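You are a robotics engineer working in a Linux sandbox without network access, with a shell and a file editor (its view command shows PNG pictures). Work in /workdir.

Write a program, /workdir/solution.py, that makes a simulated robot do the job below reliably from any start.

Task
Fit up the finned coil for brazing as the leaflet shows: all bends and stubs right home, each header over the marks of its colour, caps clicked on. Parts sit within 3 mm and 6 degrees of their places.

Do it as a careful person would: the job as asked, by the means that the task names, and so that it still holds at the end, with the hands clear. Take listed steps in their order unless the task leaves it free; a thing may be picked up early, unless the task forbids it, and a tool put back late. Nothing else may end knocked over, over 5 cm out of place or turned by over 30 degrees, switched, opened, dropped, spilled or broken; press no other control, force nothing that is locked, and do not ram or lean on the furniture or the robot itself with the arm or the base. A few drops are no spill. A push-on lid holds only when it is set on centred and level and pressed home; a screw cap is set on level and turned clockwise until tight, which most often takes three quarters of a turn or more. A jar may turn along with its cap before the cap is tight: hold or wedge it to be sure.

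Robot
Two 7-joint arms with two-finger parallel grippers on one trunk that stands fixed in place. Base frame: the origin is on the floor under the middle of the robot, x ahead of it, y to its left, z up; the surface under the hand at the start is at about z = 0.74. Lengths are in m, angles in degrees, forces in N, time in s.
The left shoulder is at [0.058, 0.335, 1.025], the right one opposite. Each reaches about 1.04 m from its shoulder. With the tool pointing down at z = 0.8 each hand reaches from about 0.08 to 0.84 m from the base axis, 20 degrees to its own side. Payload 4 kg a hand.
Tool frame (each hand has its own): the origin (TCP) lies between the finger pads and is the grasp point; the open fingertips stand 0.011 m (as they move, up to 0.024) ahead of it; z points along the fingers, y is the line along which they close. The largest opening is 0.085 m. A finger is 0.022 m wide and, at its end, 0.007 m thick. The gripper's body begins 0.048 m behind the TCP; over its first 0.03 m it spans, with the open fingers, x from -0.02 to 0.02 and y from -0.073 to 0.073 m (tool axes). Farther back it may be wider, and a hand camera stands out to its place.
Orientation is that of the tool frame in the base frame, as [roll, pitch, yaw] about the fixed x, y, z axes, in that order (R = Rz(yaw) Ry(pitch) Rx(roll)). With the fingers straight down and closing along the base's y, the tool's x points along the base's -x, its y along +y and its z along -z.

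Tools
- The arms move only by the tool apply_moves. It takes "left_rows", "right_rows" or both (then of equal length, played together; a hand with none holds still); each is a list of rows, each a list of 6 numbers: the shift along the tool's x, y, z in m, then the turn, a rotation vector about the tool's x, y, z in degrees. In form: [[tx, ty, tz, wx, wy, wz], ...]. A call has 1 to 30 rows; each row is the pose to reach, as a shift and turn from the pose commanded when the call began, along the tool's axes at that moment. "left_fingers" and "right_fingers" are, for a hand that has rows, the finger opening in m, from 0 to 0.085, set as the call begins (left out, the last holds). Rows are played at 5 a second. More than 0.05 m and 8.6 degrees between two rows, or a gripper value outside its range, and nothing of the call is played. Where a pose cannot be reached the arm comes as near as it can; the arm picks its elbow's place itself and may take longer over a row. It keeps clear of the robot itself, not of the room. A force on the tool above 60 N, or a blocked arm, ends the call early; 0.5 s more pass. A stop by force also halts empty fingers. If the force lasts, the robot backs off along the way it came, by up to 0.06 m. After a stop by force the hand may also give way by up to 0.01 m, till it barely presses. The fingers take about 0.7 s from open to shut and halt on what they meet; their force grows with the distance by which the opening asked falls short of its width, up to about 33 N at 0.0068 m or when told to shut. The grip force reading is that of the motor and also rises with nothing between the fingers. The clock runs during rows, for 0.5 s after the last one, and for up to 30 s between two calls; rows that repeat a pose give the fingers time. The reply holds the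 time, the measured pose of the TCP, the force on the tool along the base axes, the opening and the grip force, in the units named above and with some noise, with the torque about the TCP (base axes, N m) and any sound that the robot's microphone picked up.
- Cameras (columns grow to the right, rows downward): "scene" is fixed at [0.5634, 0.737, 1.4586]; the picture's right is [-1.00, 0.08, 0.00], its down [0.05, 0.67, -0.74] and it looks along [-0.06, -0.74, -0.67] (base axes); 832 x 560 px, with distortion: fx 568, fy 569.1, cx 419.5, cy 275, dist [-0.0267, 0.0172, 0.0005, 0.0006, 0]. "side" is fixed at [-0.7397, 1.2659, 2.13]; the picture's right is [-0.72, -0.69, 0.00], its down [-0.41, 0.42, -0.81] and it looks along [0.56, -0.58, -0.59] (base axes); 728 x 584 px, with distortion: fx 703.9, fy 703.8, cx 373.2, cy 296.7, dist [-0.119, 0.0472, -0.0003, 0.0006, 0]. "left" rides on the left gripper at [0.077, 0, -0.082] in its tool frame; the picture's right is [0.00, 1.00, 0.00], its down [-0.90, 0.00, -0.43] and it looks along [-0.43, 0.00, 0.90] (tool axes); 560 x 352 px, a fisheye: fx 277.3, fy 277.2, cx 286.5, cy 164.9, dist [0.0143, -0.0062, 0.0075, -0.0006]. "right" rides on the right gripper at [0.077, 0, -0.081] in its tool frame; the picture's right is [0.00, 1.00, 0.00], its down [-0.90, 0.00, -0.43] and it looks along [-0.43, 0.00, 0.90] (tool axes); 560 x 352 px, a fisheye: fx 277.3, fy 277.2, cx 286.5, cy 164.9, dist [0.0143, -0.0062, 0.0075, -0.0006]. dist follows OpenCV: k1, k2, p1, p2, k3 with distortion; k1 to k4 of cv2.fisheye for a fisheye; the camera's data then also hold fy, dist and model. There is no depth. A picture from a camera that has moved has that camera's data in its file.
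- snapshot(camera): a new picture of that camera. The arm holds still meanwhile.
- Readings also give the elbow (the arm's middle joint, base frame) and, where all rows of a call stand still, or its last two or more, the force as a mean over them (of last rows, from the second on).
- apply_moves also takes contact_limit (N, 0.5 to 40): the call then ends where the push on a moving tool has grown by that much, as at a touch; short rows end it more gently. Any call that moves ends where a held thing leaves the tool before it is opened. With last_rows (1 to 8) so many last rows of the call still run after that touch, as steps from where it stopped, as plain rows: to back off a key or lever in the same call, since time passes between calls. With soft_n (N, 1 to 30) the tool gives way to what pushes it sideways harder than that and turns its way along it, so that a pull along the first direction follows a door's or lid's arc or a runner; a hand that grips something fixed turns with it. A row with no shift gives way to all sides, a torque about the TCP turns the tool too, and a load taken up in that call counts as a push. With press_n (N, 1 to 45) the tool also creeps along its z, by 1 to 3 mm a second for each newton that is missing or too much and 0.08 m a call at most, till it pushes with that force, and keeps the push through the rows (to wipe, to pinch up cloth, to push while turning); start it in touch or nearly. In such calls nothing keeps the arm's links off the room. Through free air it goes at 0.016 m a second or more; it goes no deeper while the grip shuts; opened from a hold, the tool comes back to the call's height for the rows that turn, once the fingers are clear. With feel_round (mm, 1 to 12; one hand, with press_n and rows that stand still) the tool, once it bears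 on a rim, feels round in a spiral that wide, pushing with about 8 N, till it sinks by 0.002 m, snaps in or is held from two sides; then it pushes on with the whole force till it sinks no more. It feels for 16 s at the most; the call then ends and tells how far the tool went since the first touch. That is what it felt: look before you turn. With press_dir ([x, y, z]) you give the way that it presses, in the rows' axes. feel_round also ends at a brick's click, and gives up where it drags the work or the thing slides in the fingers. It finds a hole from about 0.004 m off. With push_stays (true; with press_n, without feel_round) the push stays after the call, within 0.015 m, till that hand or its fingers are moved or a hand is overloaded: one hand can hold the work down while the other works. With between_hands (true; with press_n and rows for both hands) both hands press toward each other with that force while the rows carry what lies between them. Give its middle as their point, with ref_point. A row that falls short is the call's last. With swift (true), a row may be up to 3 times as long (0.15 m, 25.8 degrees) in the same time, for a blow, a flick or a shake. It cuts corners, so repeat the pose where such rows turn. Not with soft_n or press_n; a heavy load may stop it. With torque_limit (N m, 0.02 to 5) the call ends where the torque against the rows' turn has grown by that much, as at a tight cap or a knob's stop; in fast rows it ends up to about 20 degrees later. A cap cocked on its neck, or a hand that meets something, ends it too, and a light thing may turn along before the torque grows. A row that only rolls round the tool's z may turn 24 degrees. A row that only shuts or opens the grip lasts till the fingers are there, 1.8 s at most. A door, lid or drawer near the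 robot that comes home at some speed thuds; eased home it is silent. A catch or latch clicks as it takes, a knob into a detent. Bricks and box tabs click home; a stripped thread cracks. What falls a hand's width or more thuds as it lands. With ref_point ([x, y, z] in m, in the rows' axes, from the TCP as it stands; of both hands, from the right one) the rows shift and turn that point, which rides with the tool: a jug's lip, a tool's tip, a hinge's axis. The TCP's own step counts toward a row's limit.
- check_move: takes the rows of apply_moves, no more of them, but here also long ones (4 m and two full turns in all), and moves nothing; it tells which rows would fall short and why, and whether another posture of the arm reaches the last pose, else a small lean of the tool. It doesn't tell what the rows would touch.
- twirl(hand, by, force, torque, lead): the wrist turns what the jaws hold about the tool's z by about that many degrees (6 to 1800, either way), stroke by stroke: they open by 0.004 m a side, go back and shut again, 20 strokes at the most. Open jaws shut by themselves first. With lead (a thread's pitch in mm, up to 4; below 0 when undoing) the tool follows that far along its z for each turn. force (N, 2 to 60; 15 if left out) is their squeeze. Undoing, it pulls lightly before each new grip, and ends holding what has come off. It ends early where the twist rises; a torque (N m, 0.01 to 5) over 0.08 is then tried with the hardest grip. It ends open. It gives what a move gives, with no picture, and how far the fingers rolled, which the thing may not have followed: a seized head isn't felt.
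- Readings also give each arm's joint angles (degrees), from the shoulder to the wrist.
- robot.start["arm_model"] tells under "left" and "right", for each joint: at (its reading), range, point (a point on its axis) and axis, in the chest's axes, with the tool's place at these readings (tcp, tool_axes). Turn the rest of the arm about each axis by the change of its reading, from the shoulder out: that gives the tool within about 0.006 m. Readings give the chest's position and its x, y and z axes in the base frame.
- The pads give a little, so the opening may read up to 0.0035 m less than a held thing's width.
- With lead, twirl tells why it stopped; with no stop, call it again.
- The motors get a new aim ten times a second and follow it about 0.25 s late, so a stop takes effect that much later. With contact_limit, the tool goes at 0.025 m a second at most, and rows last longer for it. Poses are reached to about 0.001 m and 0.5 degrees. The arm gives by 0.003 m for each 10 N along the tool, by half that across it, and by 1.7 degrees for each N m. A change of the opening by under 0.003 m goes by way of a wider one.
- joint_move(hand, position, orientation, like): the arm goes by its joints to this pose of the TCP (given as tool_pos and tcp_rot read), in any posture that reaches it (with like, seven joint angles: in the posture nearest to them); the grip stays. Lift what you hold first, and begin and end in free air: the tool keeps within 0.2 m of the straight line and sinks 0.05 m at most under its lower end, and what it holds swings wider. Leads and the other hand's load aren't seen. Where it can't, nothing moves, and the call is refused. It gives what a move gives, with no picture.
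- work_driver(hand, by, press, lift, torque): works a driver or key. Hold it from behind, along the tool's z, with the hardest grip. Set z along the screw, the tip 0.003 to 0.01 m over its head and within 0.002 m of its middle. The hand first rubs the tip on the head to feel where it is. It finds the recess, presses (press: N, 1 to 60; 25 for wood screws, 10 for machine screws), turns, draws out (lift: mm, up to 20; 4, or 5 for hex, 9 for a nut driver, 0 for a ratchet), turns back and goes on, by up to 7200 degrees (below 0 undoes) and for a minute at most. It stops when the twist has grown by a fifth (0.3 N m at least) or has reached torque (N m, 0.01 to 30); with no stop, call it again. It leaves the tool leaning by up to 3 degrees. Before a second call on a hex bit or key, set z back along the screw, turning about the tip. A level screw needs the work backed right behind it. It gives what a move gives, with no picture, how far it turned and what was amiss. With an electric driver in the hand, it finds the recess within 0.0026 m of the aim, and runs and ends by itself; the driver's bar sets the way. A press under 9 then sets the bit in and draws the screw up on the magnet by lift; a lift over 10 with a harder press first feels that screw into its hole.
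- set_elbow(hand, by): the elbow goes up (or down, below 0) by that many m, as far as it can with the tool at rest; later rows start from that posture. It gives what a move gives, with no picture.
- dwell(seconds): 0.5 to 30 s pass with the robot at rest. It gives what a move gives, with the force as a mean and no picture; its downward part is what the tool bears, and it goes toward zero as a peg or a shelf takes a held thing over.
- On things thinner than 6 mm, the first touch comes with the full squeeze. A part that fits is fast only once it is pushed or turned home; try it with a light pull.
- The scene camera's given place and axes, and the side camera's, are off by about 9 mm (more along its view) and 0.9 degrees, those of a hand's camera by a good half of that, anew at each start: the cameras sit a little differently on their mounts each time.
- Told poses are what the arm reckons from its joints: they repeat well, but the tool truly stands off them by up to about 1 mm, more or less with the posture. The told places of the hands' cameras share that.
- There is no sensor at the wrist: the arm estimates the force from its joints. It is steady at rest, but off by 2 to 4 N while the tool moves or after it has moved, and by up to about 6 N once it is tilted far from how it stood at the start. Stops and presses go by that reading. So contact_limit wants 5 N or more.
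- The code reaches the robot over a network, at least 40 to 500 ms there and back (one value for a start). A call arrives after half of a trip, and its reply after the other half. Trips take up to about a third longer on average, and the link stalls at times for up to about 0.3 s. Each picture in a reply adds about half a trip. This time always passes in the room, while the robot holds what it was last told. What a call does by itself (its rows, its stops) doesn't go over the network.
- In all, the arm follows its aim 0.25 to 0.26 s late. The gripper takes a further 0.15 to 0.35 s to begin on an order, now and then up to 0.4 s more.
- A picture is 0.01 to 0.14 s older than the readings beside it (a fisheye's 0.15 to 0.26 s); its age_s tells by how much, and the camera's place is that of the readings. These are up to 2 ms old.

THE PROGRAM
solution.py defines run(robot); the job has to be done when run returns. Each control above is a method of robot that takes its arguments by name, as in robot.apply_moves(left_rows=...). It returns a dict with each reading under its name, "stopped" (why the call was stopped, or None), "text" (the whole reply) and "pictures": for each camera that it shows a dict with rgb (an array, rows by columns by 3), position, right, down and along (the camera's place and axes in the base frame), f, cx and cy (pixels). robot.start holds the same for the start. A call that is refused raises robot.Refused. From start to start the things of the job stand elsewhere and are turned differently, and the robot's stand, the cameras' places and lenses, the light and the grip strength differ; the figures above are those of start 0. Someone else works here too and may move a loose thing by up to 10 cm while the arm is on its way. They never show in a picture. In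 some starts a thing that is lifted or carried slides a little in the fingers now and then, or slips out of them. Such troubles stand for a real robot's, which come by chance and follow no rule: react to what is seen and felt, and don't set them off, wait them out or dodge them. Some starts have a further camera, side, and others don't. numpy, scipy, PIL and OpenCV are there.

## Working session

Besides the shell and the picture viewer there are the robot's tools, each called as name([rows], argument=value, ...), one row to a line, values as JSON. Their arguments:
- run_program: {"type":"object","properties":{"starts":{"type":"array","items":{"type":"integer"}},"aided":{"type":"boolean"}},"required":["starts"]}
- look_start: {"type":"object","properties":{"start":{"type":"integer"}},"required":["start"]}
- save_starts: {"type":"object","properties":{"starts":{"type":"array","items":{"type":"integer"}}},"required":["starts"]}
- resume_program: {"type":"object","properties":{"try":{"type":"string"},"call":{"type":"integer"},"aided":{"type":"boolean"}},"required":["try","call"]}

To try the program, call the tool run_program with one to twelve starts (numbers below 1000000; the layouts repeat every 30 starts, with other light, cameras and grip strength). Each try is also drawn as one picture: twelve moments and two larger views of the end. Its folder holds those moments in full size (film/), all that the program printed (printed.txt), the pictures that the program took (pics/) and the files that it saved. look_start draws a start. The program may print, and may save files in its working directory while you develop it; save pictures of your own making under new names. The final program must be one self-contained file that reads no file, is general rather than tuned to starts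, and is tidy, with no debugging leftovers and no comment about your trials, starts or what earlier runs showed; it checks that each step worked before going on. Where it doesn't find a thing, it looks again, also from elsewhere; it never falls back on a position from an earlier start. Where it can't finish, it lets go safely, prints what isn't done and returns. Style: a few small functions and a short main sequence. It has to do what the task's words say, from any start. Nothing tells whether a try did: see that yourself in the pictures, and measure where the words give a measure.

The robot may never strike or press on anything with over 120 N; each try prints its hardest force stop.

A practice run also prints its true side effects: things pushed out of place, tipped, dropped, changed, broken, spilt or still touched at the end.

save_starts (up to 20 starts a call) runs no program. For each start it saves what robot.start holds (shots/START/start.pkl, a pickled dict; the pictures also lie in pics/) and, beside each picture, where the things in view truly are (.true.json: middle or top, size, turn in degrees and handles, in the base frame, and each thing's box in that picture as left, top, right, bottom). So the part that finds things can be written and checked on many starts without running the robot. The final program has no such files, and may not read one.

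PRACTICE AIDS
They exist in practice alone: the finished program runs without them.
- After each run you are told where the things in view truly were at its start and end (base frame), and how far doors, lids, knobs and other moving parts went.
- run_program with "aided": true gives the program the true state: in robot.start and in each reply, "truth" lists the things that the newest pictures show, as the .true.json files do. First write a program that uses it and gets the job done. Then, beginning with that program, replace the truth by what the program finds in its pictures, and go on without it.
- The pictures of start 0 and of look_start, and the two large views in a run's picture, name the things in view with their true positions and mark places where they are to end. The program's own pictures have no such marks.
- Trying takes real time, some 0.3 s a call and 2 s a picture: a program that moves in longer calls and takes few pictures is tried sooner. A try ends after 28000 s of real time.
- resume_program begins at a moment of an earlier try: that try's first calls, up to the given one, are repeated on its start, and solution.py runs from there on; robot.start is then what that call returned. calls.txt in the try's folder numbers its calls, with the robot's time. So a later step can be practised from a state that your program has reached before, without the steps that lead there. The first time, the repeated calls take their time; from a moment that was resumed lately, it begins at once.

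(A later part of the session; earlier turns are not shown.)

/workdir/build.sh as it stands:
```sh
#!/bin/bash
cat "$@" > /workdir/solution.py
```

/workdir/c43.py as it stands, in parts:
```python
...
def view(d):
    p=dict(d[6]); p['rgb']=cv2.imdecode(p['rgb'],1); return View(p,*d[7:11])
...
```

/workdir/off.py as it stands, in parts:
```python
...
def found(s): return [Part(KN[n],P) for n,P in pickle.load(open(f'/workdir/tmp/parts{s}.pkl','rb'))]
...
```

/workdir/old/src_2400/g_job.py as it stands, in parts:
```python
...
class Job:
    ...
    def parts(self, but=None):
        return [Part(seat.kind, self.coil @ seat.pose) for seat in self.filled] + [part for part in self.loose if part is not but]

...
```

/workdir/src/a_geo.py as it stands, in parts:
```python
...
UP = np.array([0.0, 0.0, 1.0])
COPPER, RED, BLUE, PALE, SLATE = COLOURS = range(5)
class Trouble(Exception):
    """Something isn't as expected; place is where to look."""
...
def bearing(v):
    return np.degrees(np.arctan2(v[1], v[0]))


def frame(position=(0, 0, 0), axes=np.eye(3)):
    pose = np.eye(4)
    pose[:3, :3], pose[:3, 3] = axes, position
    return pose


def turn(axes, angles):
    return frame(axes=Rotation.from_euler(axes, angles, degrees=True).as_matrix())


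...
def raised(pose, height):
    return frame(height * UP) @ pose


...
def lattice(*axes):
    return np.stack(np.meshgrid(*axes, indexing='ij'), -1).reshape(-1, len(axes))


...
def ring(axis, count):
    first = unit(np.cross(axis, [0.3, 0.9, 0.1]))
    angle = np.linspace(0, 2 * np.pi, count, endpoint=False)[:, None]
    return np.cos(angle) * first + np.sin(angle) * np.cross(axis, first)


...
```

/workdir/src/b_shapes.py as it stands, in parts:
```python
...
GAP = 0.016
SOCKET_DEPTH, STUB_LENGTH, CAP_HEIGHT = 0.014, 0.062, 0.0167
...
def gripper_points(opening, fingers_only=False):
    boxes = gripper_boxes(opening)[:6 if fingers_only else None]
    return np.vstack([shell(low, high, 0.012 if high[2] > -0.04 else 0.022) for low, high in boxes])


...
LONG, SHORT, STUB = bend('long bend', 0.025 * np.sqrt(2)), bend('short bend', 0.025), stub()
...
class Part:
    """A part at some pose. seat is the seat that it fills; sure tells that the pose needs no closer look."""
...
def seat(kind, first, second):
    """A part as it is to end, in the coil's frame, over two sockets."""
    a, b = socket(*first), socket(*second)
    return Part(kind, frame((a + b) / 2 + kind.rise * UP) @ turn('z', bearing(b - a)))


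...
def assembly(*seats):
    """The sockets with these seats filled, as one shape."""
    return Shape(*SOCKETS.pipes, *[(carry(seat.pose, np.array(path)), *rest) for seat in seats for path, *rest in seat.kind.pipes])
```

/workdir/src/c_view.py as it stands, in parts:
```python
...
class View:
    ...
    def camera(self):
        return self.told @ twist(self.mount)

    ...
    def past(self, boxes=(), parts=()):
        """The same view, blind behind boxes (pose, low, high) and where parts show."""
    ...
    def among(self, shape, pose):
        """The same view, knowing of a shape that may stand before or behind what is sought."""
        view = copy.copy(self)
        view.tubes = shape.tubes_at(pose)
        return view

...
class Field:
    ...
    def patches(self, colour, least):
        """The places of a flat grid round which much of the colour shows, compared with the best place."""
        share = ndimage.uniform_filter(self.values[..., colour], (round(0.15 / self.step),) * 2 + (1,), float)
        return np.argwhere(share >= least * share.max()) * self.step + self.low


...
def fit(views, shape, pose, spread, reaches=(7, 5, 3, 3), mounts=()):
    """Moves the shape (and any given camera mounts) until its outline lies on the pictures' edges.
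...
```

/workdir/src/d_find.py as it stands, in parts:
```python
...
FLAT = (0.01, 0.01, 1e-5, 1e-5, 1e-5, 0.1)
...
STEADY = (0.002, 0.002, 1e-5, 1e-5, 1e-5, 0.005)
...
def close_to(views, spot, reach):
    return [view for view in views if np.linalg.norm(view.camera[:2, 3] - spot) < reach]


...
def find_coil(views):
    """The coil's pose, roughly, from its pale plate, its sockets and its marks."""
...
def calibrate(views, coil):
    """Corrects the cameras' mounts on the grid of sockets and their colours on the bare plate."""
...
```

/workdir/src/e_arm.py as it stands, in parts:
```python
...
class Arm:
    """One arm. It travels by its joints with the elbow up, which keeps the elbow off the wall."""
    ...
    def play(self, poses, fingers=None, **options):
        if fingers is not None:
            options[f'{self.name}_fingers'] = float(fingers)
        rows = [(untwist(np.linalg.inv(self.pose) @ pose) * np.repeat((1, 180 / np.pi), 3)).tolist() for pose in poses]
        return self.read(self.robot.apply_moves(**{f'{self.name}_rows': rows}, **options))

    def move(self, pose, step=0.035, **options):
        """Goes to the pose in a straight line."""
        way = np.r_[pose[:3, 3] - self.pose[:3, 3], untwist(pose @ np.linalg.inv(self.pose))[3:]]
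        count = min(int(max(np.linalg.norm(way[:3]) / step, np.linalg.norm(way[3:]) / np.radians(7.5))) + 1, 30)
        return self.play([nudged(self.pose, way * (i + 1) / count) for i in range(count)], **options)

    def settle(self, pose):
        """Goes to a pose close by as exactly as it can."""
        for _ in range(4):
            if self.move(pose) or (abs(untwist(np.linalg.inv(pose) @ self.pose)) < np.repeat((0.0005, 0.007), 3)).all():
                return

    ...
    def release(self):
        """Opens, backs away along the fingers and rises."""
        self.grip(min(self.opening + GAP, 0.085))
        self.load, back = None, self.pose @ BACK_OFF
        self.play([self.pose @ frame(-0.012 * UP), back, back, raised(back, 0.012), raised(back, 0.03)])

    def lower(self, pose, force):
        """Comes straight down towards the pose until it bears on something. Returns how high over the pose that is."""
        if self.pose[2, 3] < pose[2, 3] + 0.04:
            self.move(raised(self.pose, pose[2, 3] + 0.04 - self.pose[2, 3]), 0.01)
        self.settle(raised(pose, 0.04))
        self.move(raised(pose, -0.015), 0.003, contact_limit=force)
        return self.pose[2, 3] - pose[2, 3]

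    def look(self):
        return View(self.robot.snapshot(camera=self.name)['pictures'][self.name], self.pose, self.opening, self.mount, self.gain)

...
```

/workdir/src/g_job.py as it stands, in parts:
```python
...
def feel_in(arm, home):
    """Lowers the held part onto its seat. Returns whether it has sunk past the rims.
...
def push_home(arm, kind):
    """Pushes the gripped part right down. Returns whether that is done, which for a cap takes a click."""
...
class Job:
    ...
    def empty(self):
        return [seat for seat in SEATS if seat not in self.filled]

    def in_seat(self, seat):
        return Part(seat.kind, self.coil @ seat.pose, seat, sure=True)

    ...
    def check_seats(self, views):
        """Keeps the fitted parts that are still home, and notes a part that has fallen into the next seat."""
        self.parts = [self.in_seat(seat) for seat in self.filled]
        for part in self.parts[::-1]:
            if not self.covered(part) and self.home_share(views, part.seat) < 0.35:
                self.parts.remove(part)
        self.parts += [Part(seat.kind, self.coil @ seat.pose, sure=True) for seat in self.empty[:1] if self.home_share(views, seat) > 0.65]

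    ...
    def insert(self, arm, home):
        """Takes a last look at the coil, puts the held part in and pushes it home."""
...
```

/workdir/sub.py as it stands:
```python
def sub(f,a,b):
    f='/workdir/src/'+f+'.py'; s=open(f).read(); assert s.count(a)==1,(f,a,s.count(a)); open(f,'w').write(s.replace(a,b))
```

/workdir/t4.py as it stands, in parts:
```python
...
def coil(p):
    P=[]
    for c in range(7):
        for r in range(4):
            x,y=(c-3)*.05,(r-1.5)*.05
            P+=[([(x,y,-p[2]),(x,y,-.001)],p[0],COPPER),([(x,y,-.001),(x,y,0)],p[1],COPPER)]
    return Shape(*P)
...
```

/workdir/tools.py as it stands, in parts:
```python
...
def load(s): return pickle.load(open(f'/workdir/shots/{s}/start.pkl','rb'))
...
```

```bash
cd /workdir && cp -r src old/src_0640 && cat > tmp/ed.py <<'EOF'
import sys; sys.path.insert(0,'/workdir')
from sub import sub
sub('d_find',"field.patches(PALE, 0.4)","field.patches(PALE, 0.15)")
sub('d_find',"    return [view for view in views if np.linalg.norm(view.camera[:2, 3] - spot) < reach]","    return [view for view in views if np.linalg.norm(view.camera[:2, 3] - spot) < reach] or views[:1]")
sub('g_job',"""        coil = find_coil(views)
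        if self.coil is None:
            calibrate(views, coil)
        self.coil = fit(close_to(views, coil[:2, 3], 0.3), assembly(*self.filled), coil, FLAT, (8, 6, 4, 3, 3))[0]
""","""        starts = [find_coil(views)]
        if self.coil is None:
            calibrate(views, starts[0])
        elif self.filled:
            starts.append(self.coil)
        fits = [fit(close_to(views, start[:2, 3], 0.3), assembly(*self.filled), start, FLAT, (8, 6, 4, 3, 3)) for start in starts]
        self.coil = max(fits, key=lambda found: found[1])[0]
""")
sub('f_plan',"""    able, points = np.isfinite(costs).any(0), gripper_points(round(width + GAP, 3))
""","""    able, points = np.isfinite(costs).any(0), np.r_[gripper_points(round(width + GAP, 3)), gripper_points(round(width + GAP / 2, 3), True)]
""")
sub('e_arm',"self.move(raised(pose, -0.015), 0.003, contact_limit=force)","self.move(raised(pose, -0.015), 0.0003 * force, contact_limit=force)")
sub('g_job',"""# The shifts with which a part is tried again on its seat.
PROBES = (0 * UP, *0.0025 * ring(UP, 6), *0.0047 * ring(UP, 10), 0 * UP)
""","""# The shifts with which a part is tried again on its seat: along the line on which the fingers close, and across it.
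PROBES = sorted(lattice(range(-1, 2), range(-3, 4), [0]) * 0.0026, key=lambda shift: np.linalg.norm(shift * (2.2, 1, 1)))
""")
sub('g_job',"""    height = arm.lower(home, 10)
    if height < SOCKET_DEPTH / 2 or arm.clicked:
        return True
    sunk = max(height, arm.lower(home @ frame((0, 0.008, 0)), 8)) - SOCKET_DEPTH / 2
    if any(arm.lower(frame(shift) @ home, 10) < sunk or arm.clicked for shift in PROBES):
        return True
    arm.play([arm.pose] * 4, press_n=12, press_dir=(-arm.pose[2, :3]).tolist(), feel_round=11)
    return arm.pose[2, 3] - home[2, 3] < sunk or arm.clicked
""","""    force, closing = 6 if arm.load.kind is STUB else 10, turn('z', bearing(home[:3, 1]))[:3, :3]
    height = arm.lower(home, force)
    if height < SOCKET_DEPTH / 2 or arm.clicked:
        return True
    sunk = max(height, arm.lower(home @ frame((0, 0.008, 0)), 0.8 * force)) - SOCKET_DEPTH / 2
    return any(arm.lower(frame(closing @ shift) @ home, force) < sunk or arm.clicked for shift in PROBES)
""")
EOF
python3 tmp/ed.py && cat c12.py && grep -n "lower\|TROUBLE\|SURVEY" runs/024_start50/dev.txt | tail -60
```

```text
from off import *
def simulate(J,tag):
    J.inspect=lambda p:None; o=f'{tag} wall {J.wall:.2f}:'; t0=time.time(); n=0
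    while J.empty and n<40:
        seat=J.empty[0]; n+=1
        try: m=J.choose(seat)
        except Trouble as e:
            o+=f' FAIL({e})'; break
        a=m.arm; ter=J.terrain(); a.pose=a.rest; a.opening=m.width; a.load=None; k=m.part.kind
        r1=a.route(raised(m.start@m.grasp,HOVER),ter,m.width+GAP); a.pose=raised(m.start@m.grasp,.016); J.parts.remove(m.part); a.load=Part(k,np.linalg.inv(m.grasp))
        r2=a.route(raised(m.goal@m.grasp,HOVER),J.terrain(),0); a.load=None; a.pose=raised(m.goal@m.grasp@BACK_OFF,.03)
        r3=a.route(a.rest,J.terrain(),.085); a.pose=a.rest
        l=[180-tilt(q@m.grasp) for q in (m.start,m.goal)]; bad=''.join(f' NOROUTE{i+1}' for i,r in enumerate((r1,r2,r3)) if r is None)
        if m.cost>14 or bad or not m.direct: o+=f' {SEATS.index(seat)}{a.name[0]}{"F%d"%SEATS.index(m.part.seat) if m.part.seat else ""}:{m.cost:.0f}({l[0]:.0f}/{l[1]:.0f}){"" if m.direct else "R"}{bad}'
        if m.direct: J.parts.append(J.in_seat(seat)); continue
        P=m.goal; lean=min(k.leans[:2] if 'bend' in k.name else k.leans,key=lambda l:abs(l-tilt(P))); R=[k.lowered(turn('xz',(lean,y)),BENCH)@t for y in range(0,360,3) for t in k.twins]
        J.parts.append(Part(k,frame((*Part(k,P).spot,0))@max(R,key=lambda Q:np.trace(Q[:3,:3].T@P[:3,:3]))))
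    print(o,f'{time.time()-t0:.0f}s',flush=True)
def one(s):
    if '_' in s:
        n,k=(s+':0').split(':')[:2]; J,V,E=job_at(n,int(k)); e=[e for e in E if e[0]=='survey'][int(k)]
        wanted=collections.Counter(x.kind for x in SEATS)-collections.Counter(p.kind for p in J.parts)
        if wanted.total(): J.parts+=find_parts(J.screened(V[e[1]]),wanted,(*AREA[0],BENCH),(*AREA[1],RIMS+.1),True)
    else:
        s=int(s); V,T,Lf=calibrated(s); J=Job(R0); J.coil=T; J.boxes=[(T,*COIL_BOX),(Lf,*LEAFLET_BOX)]; J.parts=found(s)
        J.map_ground(J.screened(V))
    simulate(J,s)
if __name__=='__main__':
    from multiprocessing import Pool
    Pool(2).map(one,sys.argv[1:],1)
3:SURVEY v0-22 filled 0 loose 20 real 211 [('red cap', [0.258, -0.407, 0.741], 0), ('blue cap', [0.332, -0.343, 0.762], 0), ('long bend', [0.332, -0.242, 0.75], 0)]
8:   lower insert 1.3 off [0.5 0.1]
16:   lower insert 1.1 off [-0.7  1.1]
23:   lower insert 0.9 off [0.5 1.3]
30:   lower insert 5.0 off [-0.1  0.1]
37:   lower insert 0.7 off [0.8 0.2]
44:   lower insert 0.5 off [0.9 0.7]
51:   lower insert 1.0 off [ 0.4 -0.1]
58:   lower insert 0.9 off [1.2 0.6]
65:   lower insert 0.4 off [ 0.5 -0.1]
72:   lower insert 0.6 off [0.6 0.8]
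79:   lower insert 1.0 off [ 0.4 -0.1]
86:   lower insert 0.9 off [-0.2  1. ]
93:   lower insert -1.0 off [0.3 0.3]
100:   lower insert -0.6 off [1.2 0.1]
107:   lower insert 12.5 off [0.1 0.5]
108:   lower insert 12.9 off [ 0.3 -0.5]
109:   lower insert 12.5 off [-0.  -0.1]
110:   lower insert 12.1 off [0.  0.2]
111:   lower insert 12.0 off [-0.5  0. ]
112:   lower insert 12.2 off [-0.1  0.2]
113:   lower insert 12.1 off [0.6 0.9]
114:   lower insert 12.0 off [0.6 0.1]
115:   lower insert 10.6 off [0.2 0.4]
116:   lower insert 11.2 off [ 0.5 -0. ]
117:   lower insert 11.2 off [-0.2  0.3]
118:   lower insert 10.9 off [-0.2  0.5]
119:   lower insert 11.4 off [0.2 0.3]
120:   lower insert 11.2 off [0.1 0.7]
121:   lower insert 11.0 off [0.2 0.2]
122:   lower insert 10.5 off [0.3 0.4]
123:   lower insert 9.9 off [-0.  -0.1]
124:   lower insert 8.4 off [-0.2  0.2]
125:   lower insert 8.4 off [1.2 1.2]
126:   lower insert 9.4 off [ 0.1 -0. ]
134:   lower insert -1.5 off [-0.5  1.3]
141:   lower insert 3.5 off [-0.3  0.6]
148:   lower insert -5.8 off [-2.3  0.4]
157:   lower insert 1.5 off [-0.1  0.4]
165:   lower insert 0.8 off [-1.9  1. ]
168:TROUBLE the blue cap does not go home [ 0.43814418 -0.11585924  0.95752055] after v 77
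169:   lower let_go/set_down 0.3 off [-0.3  0.2]
```

```bash
cd /workdir && cat c66.py c61.py c54.py; python3 c66.py '0[12]*' | tail -50
```

```text
import glob,re,sys,collections
N=collections.Counter()
for f in sorted(glob.glob(f'runs/{sys.argv[1]}_*/dev.txt')):
    T=open(f).read().split('\nseat ')[1:]
    for t in T:
        h=re.findall(r'lower insert (\S+)',t); m=re.match(r'(\d+) (.*?)( FITTED)? (left|right).*tool lean (\S+)',t)
        if h: N[m.group(2)]+=1
        if len(h)>1 or (h and float(h[0])>3): print(f[5:-8],m.group(1),m.group(2),m.group(4),m.group(5),' '.join(h),'FEEL' if 'it sank' in t or 'feel' in t.replace('feel_in','') else '')
print(N)
from off import *
import re
D=collections.defaultdict(list)
for f in sorted(glob.glob(f'runs/{sys.argv[1]}_*/log.pkl')):
    name=f.split('/')[1]; E=pickle.load(open(f,'rb'))[1]
    pend=[]
    for e in E:
        if e[0] in('take_hold','insert','find_work'): D[e[0],e[1]].append((e[5],name[9:]))
        if e[0]=='home_share': pend.append(e)
        if e[0]=='survey':
            fp=[e[2]@SEATS[i].pose for i in e[5]]
            for h in pend:
                filled=any(np.allclose(h[3],p) for p in fp)
                D['home' if filled else 'empty',h[1]].append((h[5],name[9:]))
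                if filled: D['homegap',h[1]].append((-KN[h[1]].gap(h[3],h[4])*1e3,name[9:]))
            pend=[]
for k in sorted(D):
    v=sorted(D[k],reverse=k[0]=='empty'); print(k,len(v),' '.join(f'{a:.2f}({b})' for a,b in v[:5]),f'med {v[len(v)//2][0]:.2f}')
from off import *
# end views of runs: prefix
ims=[]
for f in sorted(glob.glob(f'runs/{sys.argv[1]}_*/log.pkl')):
    n=f.split('/')[1]; V,E=runlog(n); e=[e for e in E if e[0]=='survey'][-1]; vs=V[e[1]]; row=[]
    for i in (16,17):
        k=SEATS[i].kind; P=e[2]@SEATS[i].pose; c=carry(P,k.heart)[0]
        good=[v for v in vs if v.sees(carry(P,np.r_[k.skin[::20],[[0,0,.08],[0,0,-.05]]]))[0].all()]
        v=max(good,key=lambda v:abs(unit(v.camera[:3,3]-c)@P[:3,1])-1.2*np.linalg.norm(v.camera[:3,3]-c))
        X,Z=np.meshgrid(np.linspace(-.1,.1,220),np.linspace(.1,-.07,187)); d=unit(v.camera[:3,3]-c); r=unit(np.cross(UP,d)); u=np.cross(d,r)
        im=cv2.remap(v.rgb,v.pixels(c+X[...,None]*r+(Z[...,None]-.015)*u),None,cv2.INTER_CUBIC); row.append(im)
    im=np.hstack(row); cv2.putText(im,n[4:],(2,14),0,.5,(255,255,0),1); ims.append(im)
sheet([ims[i:i+3] for i in range(0,len(ims),3)])
019_start25 18 red cap right 45/45 18.2 17.9 18.0 
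020_start19 5 short bend left 0/0 7.2 21.2 7.3 
020_start19 8 short bend left 0/0 14.9 14.9 0.6 
020_start19 11 short bend left 0/0 3.7 
020_start22 14 stub right 15/15 10.1 10.1 10.0 10.2 10.0 -4.0 
020_start22 18 red cap right 45/45 3.3 
020_start25 16 red header right 15/15 14.8 14.9 6.9 
020_start26 0 long bend right 0/0 10.1 14.0 0.1 
020_start27 11 short bend left 0/0 6.1 
020_start27 17 blue header right 5/0 14.4 14.6 0.9 
020_start28 7 short bend left 0/0 12.3 26.5 12.6 
021_start26 6 short bend left 0/0 11.8 25.8 11.8 
021_start41 0 long bend left 15/15 6.5 
021_start41 5 short bend left 0/0 5.3 
021_start41 9 short bend left 15/15 17.7 31.3 31.4 17.4 
021_start42 2 short bend left 0/0 4.2 
021_start42 4 short bend left 0/0 12.5 26.4 12.4 
021_start42 5 short bend left 0/0 9.8 24.0 9.7 
021_start42 6 short bend left 0/0 21.0 21.2 20.2 20.7 20.2 20.1 20.2 6.2 
021_start42 10 short bend left 0/0 3.9 
021_start42 15 stub right 45/45 14.0 13.9 13.9 0.2 
021_start43 11 short bend left 0/0 19.4 33.3 19.4 
021_start59 0 long bend left 0/0 14.2 14.3 -0.0 
022_start30 0 long bend right 0/0 4.1 
022_start30 2 short bend left 0/0 7.5 20.6 6.6 
022_start30 9 short bend left 15/15 7.2 21.1 7.4 
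022_start30 16 red header right 15/15 15.5 15.1 2.1 
022_start33 8 short bend left 15/15 18.5 18.0 2.8 
022_start33 16 red header right 15/15 14.7 14.8 1.0 
022_start35 18 red cap right 15/15 14.2 14.5 14.3 0.5 
023_start36 1 long bend left 15/15 3.4 
023_start36 3 short bend left 0/0 9.7 23.8 10.1 
023_start36 7 short bend left 0/0 11.2 25.4 11.2 
023_start36 10 short bend left 0/0 3.5 
023_start37 8 short bend left 15/15 16.6 16.8 16.6 16.6 16.5 16.5 16.3 2.7 
023_start37 11 short bend left 0/0 14.8 14.8 14.8 0.7 
023_start37 15 stub right 45/45 14.9 15.1 14.8 0.9 
023_start40 10 short bend left 0/0 5.3 
023_start44 13 stub right 30/30 12.4 12.3 -1.4 
023_start61 2 short bend left 15/15 27.2 27.1 26.8 13.2 
023_start61 5 short bend left 0/0 6.9 
024_start45 7 short bend left 0/0 5.7 
024_start46 19 blue cap right 0/0 14.6 15.5 1.4 
024_start49 18 red cap right 21/45 13.7 18.4 13.6 13.6 13.7 13.8 13.8 13.8 -0.5 
024_start50 3 short bend left 0/0 5.0 
024_start50 14 stub right 0/0 12.5 12.9 12.5 12.1 12.0 12.2 12.1 12.0 10.6 11.2 11.2 10.9 11.4 11.2 11.0 10.5 9.9 8.4 8.4 9.4 FEEL
024_start50 16 red header right 15/15 3.5 
024_start51 4 short bend left 15/15 13.7 13.9 13.4 13.6 -0.1 
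024_start51 17 blue header right 11/15 13.2 13.8 14.4 14.3 0.5 
Counter({'short bend': 360, 'stub': 143, 'long bend': 73, 'red cap': 39, 'red header': 35, 'blue header': 34, 'blue cap': 32})
```

```bash
cd /workdir && export OMP_NUM_THREADS=1 OPENBLAS_NUM_THREADS=1 && time timeout 570 python3 c12.py 024_start51 024_start50 0 1 2 3 6 7 8 9 10 12
```

```text
024_start50 wall -0.60: 11l:17(45/45) 18r:20(15/15) 8s
024_start51 wall -0.60: 11l:15(15/15)R 11r:46(0/0)R 11r:29(42/48)R 18r:26(45/45) 19r:36(13/15)R 19r:19(45/45) 16s
0 wall -0.65: 18r:15(15/15) 8s
1 wall -0.55: 14r:33(0/0)R 14r:19(45/45) 15r:34(0/0)R 15r:20(45/45) 18r:18(15/30) 15s
2 wall -0.65: 15r:23(40/45) 18r:17(15/15) 8s
3 wall -0.65: 15r:19(16/45) 18r:15(15/15) 8s
6 wall -0.55: 16r:20(15/15)R 18r:19(15/30) 19r:36(14/0)R 19r:19(45/45) 11s
7 wall -0.60: 15r:33(0/0)R 15r:19(45/45) 18r:15(15/15) 11s
8 wall -0.55: 18r:21(15/15) 8s
9 wall -0.55: 11l:17(45/45) 18r:19(30/30) 8s
10 wall -0.55: 16r:20(15/15)R 18r:27(45/45) 19r:33(45/45) 12s
12 wall -0.60: 14r:21(39/45) 15r:16(15/15)R 15r:20(45/45) 17r:65(31/30)R 17r:28(40/45)R 18r:27(15/15) 14s
real	1m31.471s
user	2m43.066s
sys	0m7.306s
```

```bash
cd /workdir && cat > tmp/ed.py <<'EOF'
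import sys; sys.path.insert(0,'/workdir')
from sub import sub
sub('g_job',"""    def home_share(self, views, seat):
        \"\"\"The share of a part's outline that shows in the seat; none if the part stands off it.\"\"\"
        pose, others = self.coil @ seat.pose, assembly(*[other for other in self.filled if other is not seat])
        views = [view.among(others, self.coil) for view in close_to(views, pose[:2, 3], 0.3)]
""","""    def coil_in(self, view):
        \"\"\"The coil's pose as one close view shows it.\"\"\"
        coil, share = fit([view], assembly(*self.filled), self.coil, STEADY, (8, 5, 3, 3))
        if share < 0.3:
            raise Trouble('the coil is not where it was')
        return coil

    def home_share(self, views, coil, seat):
        \"\"\"The share of a part's outline that shows in the seat; none if the part stands off it.\"\"\"
        pose, others = coil @ seat.pose, assembly(*[other for other in self.filled if other is not seat])
        views = [view.past(self.boxes).among(others, coil) for view in close_to(views, pose[:2, 3], 0.3)]
""")
sub('g_job',"self.check_seats([view.past(self.boxes) for view in views])","self.check_seats(views)")
sub('g_job',"self.home_share(views, part.seat) < 0.35:","self.home_share(views, self.coil, part.seat) < 0.45:")
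sub('g_job',"""        self.parts += [Part(seat.kind, self.coil @ seat.pose, sure=True) for seat in self.empty[:1] if self.home_share(views, seat) > 0.65]
""","""        if self.empty and self.home_share(views, self.coil, self.empty[0]) > 0.65:
            self.parts.append(Part(self.empty[0].kind, self.coil @ self.empty[0].pose, sure=True))
""")
sub('g_job',"""        kind, view = arm.load.kind, arm.look().past(parts=[Part(arm.load.kind, arm.pose @ arm.load.pose)])
        coil, share = fit([view], assembly(*self.filled), self.coil, STEADY, (8, 5, 3, 3))
        if share < 0.3:
            raise Trouble('the coil is not where it was')
        if not (feel_in(arm, coil @ np.linalg.inv(self.coil) @ home) and push_home(arm, kind)):
            raise Trouble(f'the {kind.name} does not go home', home[:3, 3])
""","""        kind = arm.load.kind
        coil = self.coil_in(arm.look().past(parts=[Part(kind, arm.pose @ arm.load.pose)]))
        if not (feel_in(arm, coil @ np.linalg.inv(self.coil) @ home) and push_home(arm, kind)):
            raise Trouble(f'the {kind.name} does not go home', home[:3, 3])

    def leave(self, arm, seat):
        \"\"\"Lets go of a fitted part and sees that it stays in its seat.\"\"\"
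        self.parts.append(self.in_seat(seat))
        arm.release()
        view = arm.look()
        if self.home_share([view], self.coil_in(view), seat) < 0.45:
            raise Trouble(f'the {seat.kind.name} does not show in its seat', self.parts[-1].heart)
""")
sub('g_job',"""            self.parts.append(self.in_seat(seat))
            return move.arm.release()
""","""            return self.leave(move.arm, seat)
""")
sub('z_dev',"'set_down','let_go','home_share'))","'set_down','let_go','home_share','leave'))")
sub('z_dev',"if who in ('take_hold','insert','home_share','find_work'):","if who=='<listcomp>': who=_tb.extract_stack()[-3].name\n    if who=='coil_in': who=_tb.extract_stack()[-3].name\n    if who=='home_share' and 'leave' in t: who='left'\n    if who in ('take_hold','insert','home_share','find_work','leave','left'):")
EOF
python3 tmp/ed.py && python3 --version && grep -n "def home_share" -A8 src/g_job.py && cat > zz_probe.py <<'EOF'


def run(robot):
    arm = Arm(robot, 'right', -1); arm.load = Part(STUB, np.eye(4))
    home = arm.pose.copy(); home[:3, 3] = (0.3899, -0.1136, 0.8877)
    ims = []
    low = Arm.lower
    def shot(t):
        arm.settle(raised(home, 0.04))
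        rgb = robot.snapshot(camera='right')['pictures']['right']['rgb']
        im = cv2.resize(rgb[130:300, 240:330], None, fx=2.4, fy=2.4, interpolation=cv2.INTER_CUBIC); cv2.putText(im, t, (2, 14), 0, .5, (255, 255, 0), 1); ims.append(im)
    def lower(self, goal, f):
        h = low(self, goal, f); print(np.round((goal - home)[:2, 3] * 1e3, 1), f, round(h * 1e3, 1))
        if h > 0.006 and len(ims) < 12: shot(f'{h*1e3:.1f}')
        return h
    Arm.lower = lower
    shot('start')
    print(feel_in(arm, home))
    ims += [ims[0] * 0] * (12 - len(ims))
    cv2.imwrite('probe.png', np.vstack([np.hstack(ims[:6]), np.hstack(ims[6:])])[..., ::-1])
EOF
./build.sh src/[a-y]_*.py zz_probe.py
```

```text
Python 3.13.15
136:    def home_share(self, views, coil, seat):
137-        """The share of a part's outline that shows in the seat; none if the part stands off it."""
138-        pose, others = coil @ seat.pose, assembly(*[other for other in self.filled if other is not seat])
139-        views = [view.past(self.boxes).among(others, coil) for view in close_to(views, pose[:2, 3], 0.3)]
140-        found, share = fit(views, seat.kind, pose, SEATED, (5, 3, 3))
141-        return share if seat.kind.gap(pose, found) < 0.004 else 0
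142-
143-    def check_seats(self, views):
144-        """Keeps the fitted parts that are still home, and notes a part that has fallen into the next seat."""
```

resume_program(try="024_start50", call=597)

```text
start 50: the program ran to its end; ended at 1117 s after 33 calls; force stops 0; side effects: stub tube is still touched; picture: runs/026_start50/film.png
truly, at the start (base frame, m): finned coil middle [0.42, 0.037, 0.792], turned -92.0 degrees; short bend middle [0.269, 0.428, 0.776], turned -94.0 degrees; short bend middle [0.263, 0.328, 0.776], turned -94.0 degrees; short bend middle [0.331, 0.424, 0.776], turned -94.0 degrees; short bend middle [0.325, 0.325, 0.776], turned -94.0 degrees; short bend middle [0.393, 0.421, 0.776], turned -94.0 degrees; short bend middle [0.386, 0.321, 0.776], turned -94.0 degrees; short bend middle [0.454, 0.417, 0.776], turned -94.0 degrees; short bend middle [0.448, 0.317, 0.776], turned -94.0 degrees; short bend middle [0.516, 0.413, 0.776], turned -94.0 degrees; short bend middle [0.51, 0.313, 0.776], turned -94.0 degrees; long bend middle [0.274, -0.24, 0.776], turned -90.0 degrees; long bend middle [0.332, -0.24, 0.776], turned -90.0 degrees; stub tube middle [0.244, 0.041, 0.771], turned -96.0 degrees; stub tube middle [0.564, -0.132, 0.771], turned 87.0 degrees; stub tube middle [0.585, -0.179, 0.771], turned -155.0 degrees
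truly, at the end (base frame, m): finned coil middle [0.42, 0.036, 0.792], turned -92.0 degrees; short bend middle [0.392, -0.038, 0.857], turned -92.0 degrees; short bend middle [0.34, -0.086, 0.857], turned -93.0 degrees; short bend middle [0.492, -0.042, 0.857], turned -92.0 degrees; short bend middle [0.44, -0.09, 0.857], turned 88.0 degrees; short bend middle [0.47, 0.034, 0.857], turned -2.0 degrees; short bend middle [0.344, 0.015, 0.857], turned -92.0 degrees; short bend middle [0.372, 0.088, 0.857], turned -2.0 degrees; short bend middle [0.424, 0.136, 0.857], turned 178.0 degrees; short bend middle [0.472, 0.084, 0.857], turned -2.0 degrees; short bend middle [0.5, 0.158, 0.857], turned 88.0 degrees; long bend middle [0.375, 0.163, 0.857], turned 43.0 degrees; long bend middle [0.419, 0.011, 0.857], turned 133.0 degrees; stub tube middle [0.352, 0.189, 0.861], turned -99.0 degrees; stub tube middle [0.389, -0.112, 0.861], turned -162.0 degrees; stub tube middle [0.451, 0.185, 0.861], turned -110.0 degrees
[0. 0.] 6 12.8
[ 8.  -0.4] 4.800000000000001 12.8
[0. 0.] 6 13.0
[-0.1 -2.6] 6 12.7
[0.1 2.6] 6 -1.1
True
```

```bash
cd /workdir && python3 - <<'EOF'
from sub import sub
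sub('g_job',"0.8 * force)","min(force, 8))")
EOF
./build.sh src/*.py && python3 -m py_compile solution.py && sed -n 1,35p src/g_job.py && ls runs | tail -4
```

```text
# ---------------------------------------------------------------- the job

# Where the right hand looks from (x, y, heading); the left one mirrors it.
SURVEY = ((0.25, -0.08, -60), (0.28, -0.28, -60), (0.45, -0.30, -60), (0.50, -0.05, -20), (0.60, -0.10, -120), (0.45, -0.30, -120),
          (0.65, -0.20, -150), (0.65, -0.30, -195), (0.55, 0.0, -210), (0.60, -0.30, -245), (0.45, -0.30, -270), (0.32, -0.15, -190))
# The shifts with which a part is tried again on its seat: along the line on which the fingers close, and across it.
PROBES = sorted(lattice(range(-1, 2), range(-3, 4), [0]) * 0.0026, key=lambda shift: np.linalg.norm(shift * (2.2, 1, 1)))
# How often the bench is looked over with the same number of parts fitted, before the job is given up.
PATIENCE = 10


def feel_in(arm, home):
    """Lowers the held part onto its seat. Returns whether it has sunk past the rims.

    A part that stops high may have missed or may have slid in the fingers, so the rims' height is then felt with the part itself.
    """
    force, closing = 6 if arm.load.kind is STUB else 10, turn('z', bearing(home[:3, 1]))[:3, :3]
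    height = arm.lower(home, force)
    if height < SOCKET_DEPTH / 2 or arm.clicked:
        return True
    sunk = max(height, arm.lower(home @ frame((0, 0.008, 0)), min(force, 8))) - SOCKET_DEPTH / 2
    return any(arm.lower(frame(closing @ shift) @ home, force) < sunk or arm.clicked for shift in PROBES)


def push_home(arm, kind):
    """Pushes the gripped part right down. Returns whether that is done, which for a cap takes a click."""
    for force in (20, 32):
        arm.move(raised(arm.pose, -force / 1000), 0.002, contact_limit=force)
        if kind.colour == COPPER or arm.clicked:
            return True
    return False


024_start50
024_start51
025_start50
026_start50
```

run_program(starts=[52,53,54,55,57,58])

```text
start 52: the program ran to its end; ended at 1524 s after 1033 calls; force stops 0; side effects: none; picture: runs/027_start52/film.png
truly, at the start (base frame, m): finned coil middle [0.491, -0.059, 0.792], turned -97.0 degrees; short bend middle [0.374, 0.32, 0.776], turned -90.0 degrees; short bend middle [0.374, 0.22, 0.776], turned -90.0 degrees; short bend middle [0.436, 0.32, 0.776], turned -90.0 degrees; short bend middle [0.436, 0.22, 0.776], turned -90.0 degrees; short bend middle [0.498, 0.32, 0.776], turned -90.0 degrees; short bend middle [0.498, 0.22, 0.776], turned -90.0 degrees; short bend middle [0.56, 0.32, 0.776], turned -90.0 degrees; short bend middle [0.56, 0.22, 0.776], turned -90.0 degrees; short bend middle [0.622, 0.32, 0.776], turned -90.0 degrees; short bend middle [0.622, 0.22, 0.776], turned -90.0 degrees; long bend middle [0.374, -0.34, 0.776], turned -90.0 degrees; long bend middle [0.432, -0.34, 0.776], turned -90.0 degrees; stub tube middle [0.324, -0.139, 0.771], turned -85.0 degrees; stub tube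 middle [0.643, -0.085, 0.771], turned 19.0 degrees; stub tube middle [0.516, -0.303, 0.78], turned -19.0 degrees
truly, at the end (base frame, m): finned coil middle [0.491, -0.059, 0.792], turned -97.0 degrees; short bend middle [0.413, -0.074, 0.857], turned 83.0 degrees; short bend middle [0.401, -0.174, 0.857], turned -97.0 degrees; short bend middle [0.541, -0.065, 0.857], turned 173.0 degrees; short bend middle [0.448, -0.003, 0.857], turned -7.0 degrees; short bend middle [0.457, -0.13, 0.857], turned -97.0 degrees; short bend middle [0.556, -0.143, 0.857], turned -97.0 degrees; short bend middle [0.504, 0.04, 0.857], turned -7.0 degrees; short bend middle [0.581, 0.056, 0.857], turned 83.0 degrees; short bend middle [0.547, -0.016, 0.857], turned -7.0 degrees; short bend middle [0.5, -0.186, 0.857], turned 83.0 degrees; long bend middle [0.488, -0.084, 0.857], turned -52.0 degrees; long bend middle [0.457, 0.071, 0.857], turned -142.0 degrees; stub tube middle [0.535, 0.087, 0.861], turned 75.0 degrees; stub tube middle [0.436, 0.099, 0.861], turned 163.0 degrees; stub tube middle [0.448, -0.205, 0.861], turned 136.0 degrees
All parts are home.
views 129 real 1031 cpu 61 mem 397 elbow -0.48

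start 53: the program ran to its end; ended at 3857 s after 2715 calls; force stops 0; side effects: none; picture: runs/027_start53/film.png
truly, at the start (base frame, m): finned coil middle [0.518, 0.045, 0.792], turned -90.0 degrees; short bend middle [0.367, 0.42, 0.776], turned -88.0 degrees; short bend middle [0.37, 0.32, 0.776], turned -88.0 degrees; short bend middle [0.429, 0.422, 0.776], turned -88.0 degrees; short bend middle [0.432, 0.322, 0.776], turned -88.0 degrees; short bend middle [0.491, 0.424, 0.776], turned -88.0 degrees; short bend middle [0.494, 0.324, 0.776], turned -88.0 degrees; short bend middle [0.553, 0.426, 0.776], turned -88.0 degrees; short bend middle [0.556, 0.327, 0.776], turned -88.0 degrees; short bend middle [0.615, 0.429, 0.776], turned -88.0 degrees; short bend middle [0.618, 0.329, 0.776], turned -88.0 degrees; long bend middle [0.374, -0.24, 0.776], turned -90.0 degrees; long bend middle [0.432, -0.24, 0.776], turned -90.0 degrees; stub tube middle [0.386, -0.061, 0.771], turned -59.0 degrees; stub tube middle [0.659, -0.057, 0.771], turned 35.0 degrees; stub tube middle [0.577, -0.485, 0.771], turned -37.0 degrees
truly, at the end (base frame, m): finned coil middle [0.518, 0.045, 0.792], turned -90.0 degrees; short bend middle [0.443, -0.08, 0.857], turned -90.0 degrees; short bend middle [0.568, 0.095, 0.857], turned -180.0 degrees; short bend middle [0.468, 0.095, 0.857], turned 180.0 degrees; short bend middle [0.593, 0.17, 0.857], turned -90.0 degrees; short bend middle [0.443, 0.02, 0.857], turned 90.0 degrees; short bend middle [0.518, 0.145, 0.857], turned 180.0 degrees; short bend middle [0.493, -0.03, 0.857], turned 90.0 degrees; short bend middle [0.568, 0.045, 0.857], turned 180.0 degrees; short bend middle [0.543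, -0.08, 0.857], turned -90.0 degrees; short bend middle [0.593, -0.03, 0.857], turned 90.0 degrees; long bend middle [0.518, 0.02, 0.857], turned -45.0 degrees; long bend middle [0.468, 0.17, 0.857], turned 45.0 degrees; stub tube middle [0.593, -0.105, 0.861], turned -143.0 degrees; stub tube middle [0.493, -0.105, 0.861], turned 124.0 degrees; stub tube middle [0.543, 0.195, 0.861], turned 138.0 degrees
Looking again: the short bend does not show in its seat
Looking again: the stub does not show in its seat
Looking again: the right arm was held up, or lost its load
Looking again: the fingers missed the blue cap
Looking again: the blue cap does not come up
Looking again: the blue cap does not come up
Looking again: the blue cap does not come up
All parts are home.
views 376 real 2330 cpu 226 mem 478 elbow -0.43

start 54: the program ran to its end; ended at 1637 s after 927 calls; force stops 0; side effects: none; picture: runs/027_start54/film.png
truly, at the start (base frame, m): finned coil middle [0.541, 0.09, 0.792], turned -91.0 degrees; short bend middle [0.419, 0.46, 0.776], turned -90.0 degrees; short bend middle [0.419, 0.36, 0.776], turned -90.0 degrees; short bend middle [0.481, 0.46, 0.776], turned -90.0 degrees; short bend middle [0.481, 0.36, 0.776], turned -90.0 degrees; short bend middle [0.543, 0.46, 0.776], turned -90.0 degrees; short bend middle [0.543, 0.36, 0.776], turned -90.0 degrees; short bend middle [0.605, 0.46, 0.776], turned -90.0 degrees; short bend middle [0.605, 0.36, 0.776], turned -90.0 degrees; short bend middle [0.667, 0.461, 0.776], turned -90.0 degrees; short bend middle [0.667, 0.361, 0.776], turned -90.0 degrees; long bend middle [0.424, -0.19, 0.776], turned -90.0 degrees; long bend middle [0.482, -0.19, 0.776], turned -90.0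 degrees; stub tube middle [0.567, -0.324, 0.78], turned 114.0 degrees; stub tube middle [0.415, -0.345, 0.771], turned -104.0 degrees; stub tube middle [0.381, -0.263, 0.771], turned 17.0 degrees
truly, at the end (base frame, m): finned coil middle [0.541, 0.09, 0.792], turned -91.0 degrees; short bend middle [0.543, 0.19, 0.857], turned 179.0 degrees; short bend middle [0.619, 0.213, 0.857], turned -91.0 degrees; short bend middle [0.492, 0.142, 0.857], turned -1.0 degrees; short bend middle [0.591, 0.089, 0.857], turned -1.0 degrees; short bend middle [0.465, 0.067, 0.857], turned -92.0 degrees; short bend middle [0.514, 0.016, 0.857], turned -92.0 degrees; short bend middle [0.462, -0.033, 0.857], turned -91.0 degrees; short bend middle [0.562, -0.035, 0.857], turned 89.0 degrees; short bend middle [0.614, 0.013, 0.857], turned 89.0 degrees; short bend middle [0.592, 0.139, 0.857], turned -1.0 degrees; long bend middle [0.54, 0.065, 0.857], turned 134.0 degrees; long bend middle [0.494, 0.216, 0.857], turned -136.0 degrees; stub tube middle [0.612, -0.062, 0.861], turned -52.0 degrees; stub tube middle [0.512, -0.059, 0.861], turned -61.0 degrees; stub tube middle [0.57, 0.239, 0.861], turned -147.0 degrees
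All parts are home.
views 117 real 1038 cpu 50 mem 385 elbow -0.38

start 55: the program ran to its end; ended at 1745 s after 1230 calls; force stops 0; side effects: none; picture: runs/027_start55/film.png
truly, at the start (base frame, m): finned coil middle [0.518, -0.005, 0.792], turned -90.0 degrees; short bend middle [0.352, 0.357, 0.776], turned -83.0 degrees; short bend middle [0.364, 0.258, 0.776], turned -83.0 degrees; short bend middle [0.414, 0.364, 0.776], turned -83.0 degrees; short bend middle [0.426, 0.265, 0.776], turned -83.0 degrees; short bend middle [0.476, 0.371, 0.776], turned -83.0 degrees; short bend middle [0.487, 0.272, 0.776], turned -83.0 degrees; short bend middle [0.537, 0.378, 0.776], turned -83.0 degrees; short bend middle [0.549, 0.279, 0.776], turned -83.0 degrees; short bend middle [0.599, 0.385, 0.776], turned -83.0 degrees; short bend middle [0.61, 0.286, 0.776], turned -83.0 degrees; long bend middle [0.374, -0.29, 0.776], turned -90.0 degrees; long bend middle [0.432, -0.29, 0.776], turned -90.0 degrees; stub tube middle [0.703, 0.041, 0.771], turned -17.0 degrees; stub tube middle [0.669, -0.144, 0.771], turned 23.0 degrees; stub tube middle [0.327, -0.241, 0.771], turned -140.0 degrees
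truly, at the end (base frame, m): finned coil middle [0.518, -0.005, 0.792], turned -90.0 degrees; short bend middle [0.443, -0.13, 0.857], turned 90.0 degrees; short bend middle [0.468, 0.045, 0.857], turned 180.0 degrees; short bend middle [0.493, -0.08, 0.857], turned -90.0 degrees; short bend middle [0.593, -0.08, 0.857], turned 90.0 degrees; short bend middle [0.543, -0.13, 0.857], turned -90.0 degrees; short bend middle [0.568, 0.045, 0.857], turned -180.0 degrees; short bend middle [0.443, -0.03, 0.857], turned -90.0 degrees; short bend middle [0.593, 0.12, 0.857], turned 90.0 degrees; short bend middle [0.518, 0.095, 0.857], turned -180.0 degrees; short bend middle [0.568, -0.005, 0.857], turned -180.0 degrees; long bend middle [0.518, -0.03, 0.857], turned 135.0 degrees; long bend middle [0.468, 0.12, 0.857], turned -135.0 degrees; stub tube middle [0.543, 0.145, 0.861], turned -75.0 degrees; stub tube middle [0.593, -0.155, 0.861], turned 127.0 degrees; stub tube middle [0.493, -0.155, 0.861], turned -61.0 degrees
Looking again: the stub does not show in its seat
All parts are home.
views 158 real 1165 cpu 78 mem 407 elbow -0.45

start 57: the program ran to its end; ended at 1709 s after 1003 calls; force stops 0; side effects: none; picture: runs/027_start57/film.png
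truly, at the start (base frame, m): finned coil middle [0.536, 0.002, 0.792], turned -89.0 degrees; short bend middle [0.409, 0.362, 0.776], turned -86.0 degrees; short bend middle [0.417, 0.262, 0.776], turned -86.0 degrees; short bend middle [0.471, 0.367, 0.776], turned -86.0 degrees; short bend middle [0.479, 0.267, 0.776], turned -86.0 degrees; short bend middle [0.533, 0.371, 0.776], turned -86.0 degrees; short bend middle [0.541, 0.272, 0.776], turned -86.0 degrees; short bend middle [0.595, 0.376, 0.776], turned -86.0 degrees; short bend middle [0.602, 0.276, 0.776], turned -86.0 degrees; short bend middle [0.657, 0.381, 0.776], turned -86.0 degrees; short bend middle [0.664, 0.281, 0.776], turned -86.0 degrees; long bend middle [0.389, -0.302, 0.772], turned 105.0 degrees; long bend middle [0.482, -0.29, 0.776], turned -90.0 degrees; stub tube middle [0.713, -0.496, 0.771], turned 58.0 degrees; stub tube middle [0.459, -0.467, 0.771], turned -37.0 degrees; stub tube middle [0.619, -0.216, 0.771], turned -166.0 degrees
truly, at the end (base frame, m): finned coil middle [0.536, 0.002, 0.792], turned -89.0 degrees; short bend middle [0.534, 0.102, 0.857], turned 1.0 degrees; short bend middle [0.585, 0.052, 0.857], turned 1.0 degrees; short bend middle [0.612, -0.072, 0.857], turned 91.0 degrees; short bend middle [0.485, 0.051, 0.857], turned -179.0 degrees; short bend middle [0.463, -0.125, 0.857], turned 91.0 degrees; short bend middle [0.586, 0.002, 0.857], turned 1.0 degrees; short bend middle [0.563, -0.123, 0.857], turned 91.0 degrees; short bend middle [0.461, -0.025, 0.857], turned 91.0 degrees; short bend middle [0.512, -0.074, 0.857], turned -89.0 degrees; short bend middle [0.609, 0.128, 0.857], turned 91.0 degrees; long bend middle [0.536, -0.024,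 0.857], turned -44.0 degrees; long bend middle [0.484, 0.125, 0.857], turned 46.0 degrees; stub tube middle [0.614, -0.147, 0.861], turned 40.0 degrees; stub tube middle [0.558, 0.152, 0.861], turned 73.0 degrees; stub tube middle [0.514, -0.149, 0.861], turned 12.0 degrees
All parts are home.
views 127 real 1087 cpu 50 mem 398 elbow -0.43

start 58: the program ran to its end; ended at 1534 s after 1050 calls; force stops 0; side effects: none; picture: runs/027_start58/film.png
truly, at the start (base frame, m): finned coil middle [0.428, 0.134, 0.792], turned -86.0 degrees; short bend middle [0.324, 0.52, 0.776], turned -90.0 degrees; short bend middle [0.324, 0.42, 0.776], turned -90.0 degrees; short bend middle [0.386, 0.52, 0.776], turned -90.0 degrees; short bend middle [0.386, 0.42, 0.776], turned -90.0 degrees; short bend middle [0.448, 0.52, 0.776], turned -90.0 degrees; short bend middle [0.448, 0.42, 0.776], turned -90.0 degrees; short bend middle [0.51, 0.52, 0.776], turned -90.0 degrees; short bend middle [0.51, 0.42, 0.776], turned -90.0 degrees; short bend middle [0.572, 0.52, 0.776], turned -90.0 degrees; short bend middle [0.572, 0.42, 0.776], turned -90.0 degrees; long bend middle [0.324, -0.14, 0.776], turned -90.0 degrees; long bend middle [0.382, -0.14, 0.776], turned -90.0 degrees; stub tube middle [0.276, 0.079, 0.771], turned -168.0 degrees; stub tube middle [0.273, -0.368, 0.771], turned -118.0 degrees; stub tube middle [0.282, 0.014, 0.771], turned 108.0 degrees
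truly, at the end (base frame, m): finned coil middle [0.428, 0.134, 0.792], turned -86.0 degrees; short bend middle [0.478, 0.137, 0.857], turned -176.0 degrees; short bend middle [0.474, 0.187, 0.857], turned -176.0 degrees; short bend middle [0.421, 0.234, 0.857], turned -176.0 degrees; short bend middle [0.354, 0.104, 0.857], turned 94.0 degrees; short bend middle [0.375, 0.181, 0.857], turned 4.0 degrees; short bend middle [0.494, 0.263, 0.857], turned 94.0 degrees; short bend middle [0.408, 0.058, 0.857], turned -86.0 degrees; short bend middle [0.461, 0.011, 0.857], turned -86.0 degrees; short bend middle [0.361, 0.004, 0.857], turned -86.0 degrees; short bend middle [0.507, 0.064, 0.857], turned -86.0 degrees; long bend middle [0.429, 0.109, 0.857], turned -41.0 degrees; long bend middle [0.37, 0.255, 0.857], turned 49.0 degrees; stub tube middle [0.443, 0.285, 0.861], turned 83.0 degrees; stub tube middle [0.513, -0.011, 0.861], turned -74.0 degrees; stub tube middle [0.343, 0.279, 0.861], turned 38.0 degrees
All parts are home.
views 128 real 1035 cpu 54 mem 388 elbow -0.36
```

```bash
cd /workdir && export OMP_NUM_THREADS=1 OPENBLAS_NUM_THREADS=1 && python3 c54.py '027' && grep -h "^   left" runs/027_*/dev.txt | awk '{for(i=1;i<=NF;i++) if($i=="share") s=$(i+1); print s, $NF, $0}' | sort -n | head -14; echo; grep -h "^   left" runs/027_*/dev.txt | awk '{print $NF, $0}' | sort -rn | head -14; echo; grep -h "^   leave" runs/027_*/dev.txt | awk '{for(i=1;i<=NF;i++) if($i=="share") s=$(i+1); print s, $0}' | sort -n | head -5
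```

```text
0.27 4.1    left short bend v52 share 0.27 d [-0.6  0.1  4.  -0.1 -0.4 -0.1] gap 4.1
0.28 4.2    left stub v113 share 0.28 d [-0.1  0.2 -4.1 -0.6 -0.1  0. ] gap 4.2
0.39 1.7    left stub v64 share 0.39 d [-0.  -0.  -1.7  0.1 -0.   0. ] gap 1.7
0.49 3.8    left stub v69 share 0.49 d [ 0.1  0.1 -3.7 -0.2  0.3  0. ] gap 3.8
0.57 0.6    left red cap v125 share 0.57 d [ 0.5  0.   0.3 -0.1  0.1 -0. ] gap 0.6
0.60 0.3    left red cap v94 share 0.60 d [ 0.3 -0.   0.1  0.1  0.2  0. ] gap 0.3
0.61 0.5    left red cap v84 share 0.61 d [ 0.2  0.2  0.4 -0.1 -0.   0. ] gap 0.5
0.61 2.3    left stub v75 share 0.61 d [ 0.   0.  -2.3 -0.1 -0.1  0. ] gap 2.3
0.62 2.9    left stub v61 share 0.62 d [-0.1  0.  -2.9 -0.1 -0.1  0. ] gap 2.9
0.63 0.7    left red cap v96 share 0.63 d [ 0.2 -0.1  0.6 -0.1  0.1 -0. ] gap 0.7
0.64 3.0    left stub v66 share 0.64 d [ 0.  -0.1 -2.9  0.1  0.1  0. ] gap 3.0
0.65 2.2    left short bend v52 share 0.65 d [-0.2  0.2 -2.1 -0.1  0.3 -0.3] gap 2.2
0.67 0.8    left red header v73 share 0.67 d [-0.1  0.  -0.1 -0.1 -0.6 -0.2] gap 0.8
0.67 1.9    left short bend v57 share 0.67 d [-0.1  0.3 -1.8 -0.3  0.2  0.1] gap 1.9

4.2    left stub v113 share 0.28 d [-0.1  0.2 -4.1 -0.6 -0.1  0. ] gap 4.2
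4.1    left short bend v52 share 0.27 d [-0.6  0.1  4.  -0.1 -0.4 -0.1] gap 4.1
3.8    left stub v69 share 0.49 d [ 0.1  0.1 -3.7 -0.2  0.3  0. ] gap 3.8
3.8    left red header v78 share 0.80 d [ 0.5 -0.1  3.1  0.1  0.7 -0. ] gap 3.8
3.7    left stub v64 share 0.69 d [ 0.  -0.1 -3.6  0.2  0.1  0. ] gap 3.7
3.7    left red header v151 share 0.69 d [ 0.1 -0.1  3.4 -0.2  0.3  0.1] gap 3.7
3.4    left stub v96 share 0.77 d [ 0.1  0.1 -3.3 -0.2  0.1  0. ] gap 3.4
3.4    left red header v78 share 0.78 d [ 0.2 -0.1  2.7  0.1  0.6  0.1] gap 3.4
3.2    left stub v72 share 0.84 d [-0.   0.1 -3.2 -0.2  0.1  0. ] gap 3.2
3.1    left stub v70 share 0.78 d [ 0.1  0.  -3.  -0.1 -0.   0. ] gap 3.1
3.1    left blue header v76 share 0.80 d [-0.2  0.1  2.  -0.   1.  -0.1] gap 3.1
3.0    left stub v99 share 0.77 d [ 0.   0.1 -3.  -0.2  0.1  0. ] gap 3.0
3.0    left stub v66 share 0.64 d [ 0.  -0.1 -2.9  0.1  0.1  0. ] gap 3.0
3.0    left stub v148 share 0.76 d [-0.   0.  -3.  -0.1  0.  -0. ] gap 3.0

0.56    leave coil v125 share 0.56 d [ 0.4 -1.  -0.   0.   0.  -0.1] 
0.57    leave coil v66 share 0.57 d [-0.1 -0.6  0.   0.   0.   0. ] 
0.62    leave coil v351 share 0.62 d [-0.4  0.4  0.  -0.   0.   0. ] 
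0.62    leave coil v52 share 0.62 d [-0.5  0.1 -0.   0.  -0.  -0. ] 
0.62    leave coil v96 share 0.62 d [ 1.6  0.4  0.   0.   0.  -0. ] 
```

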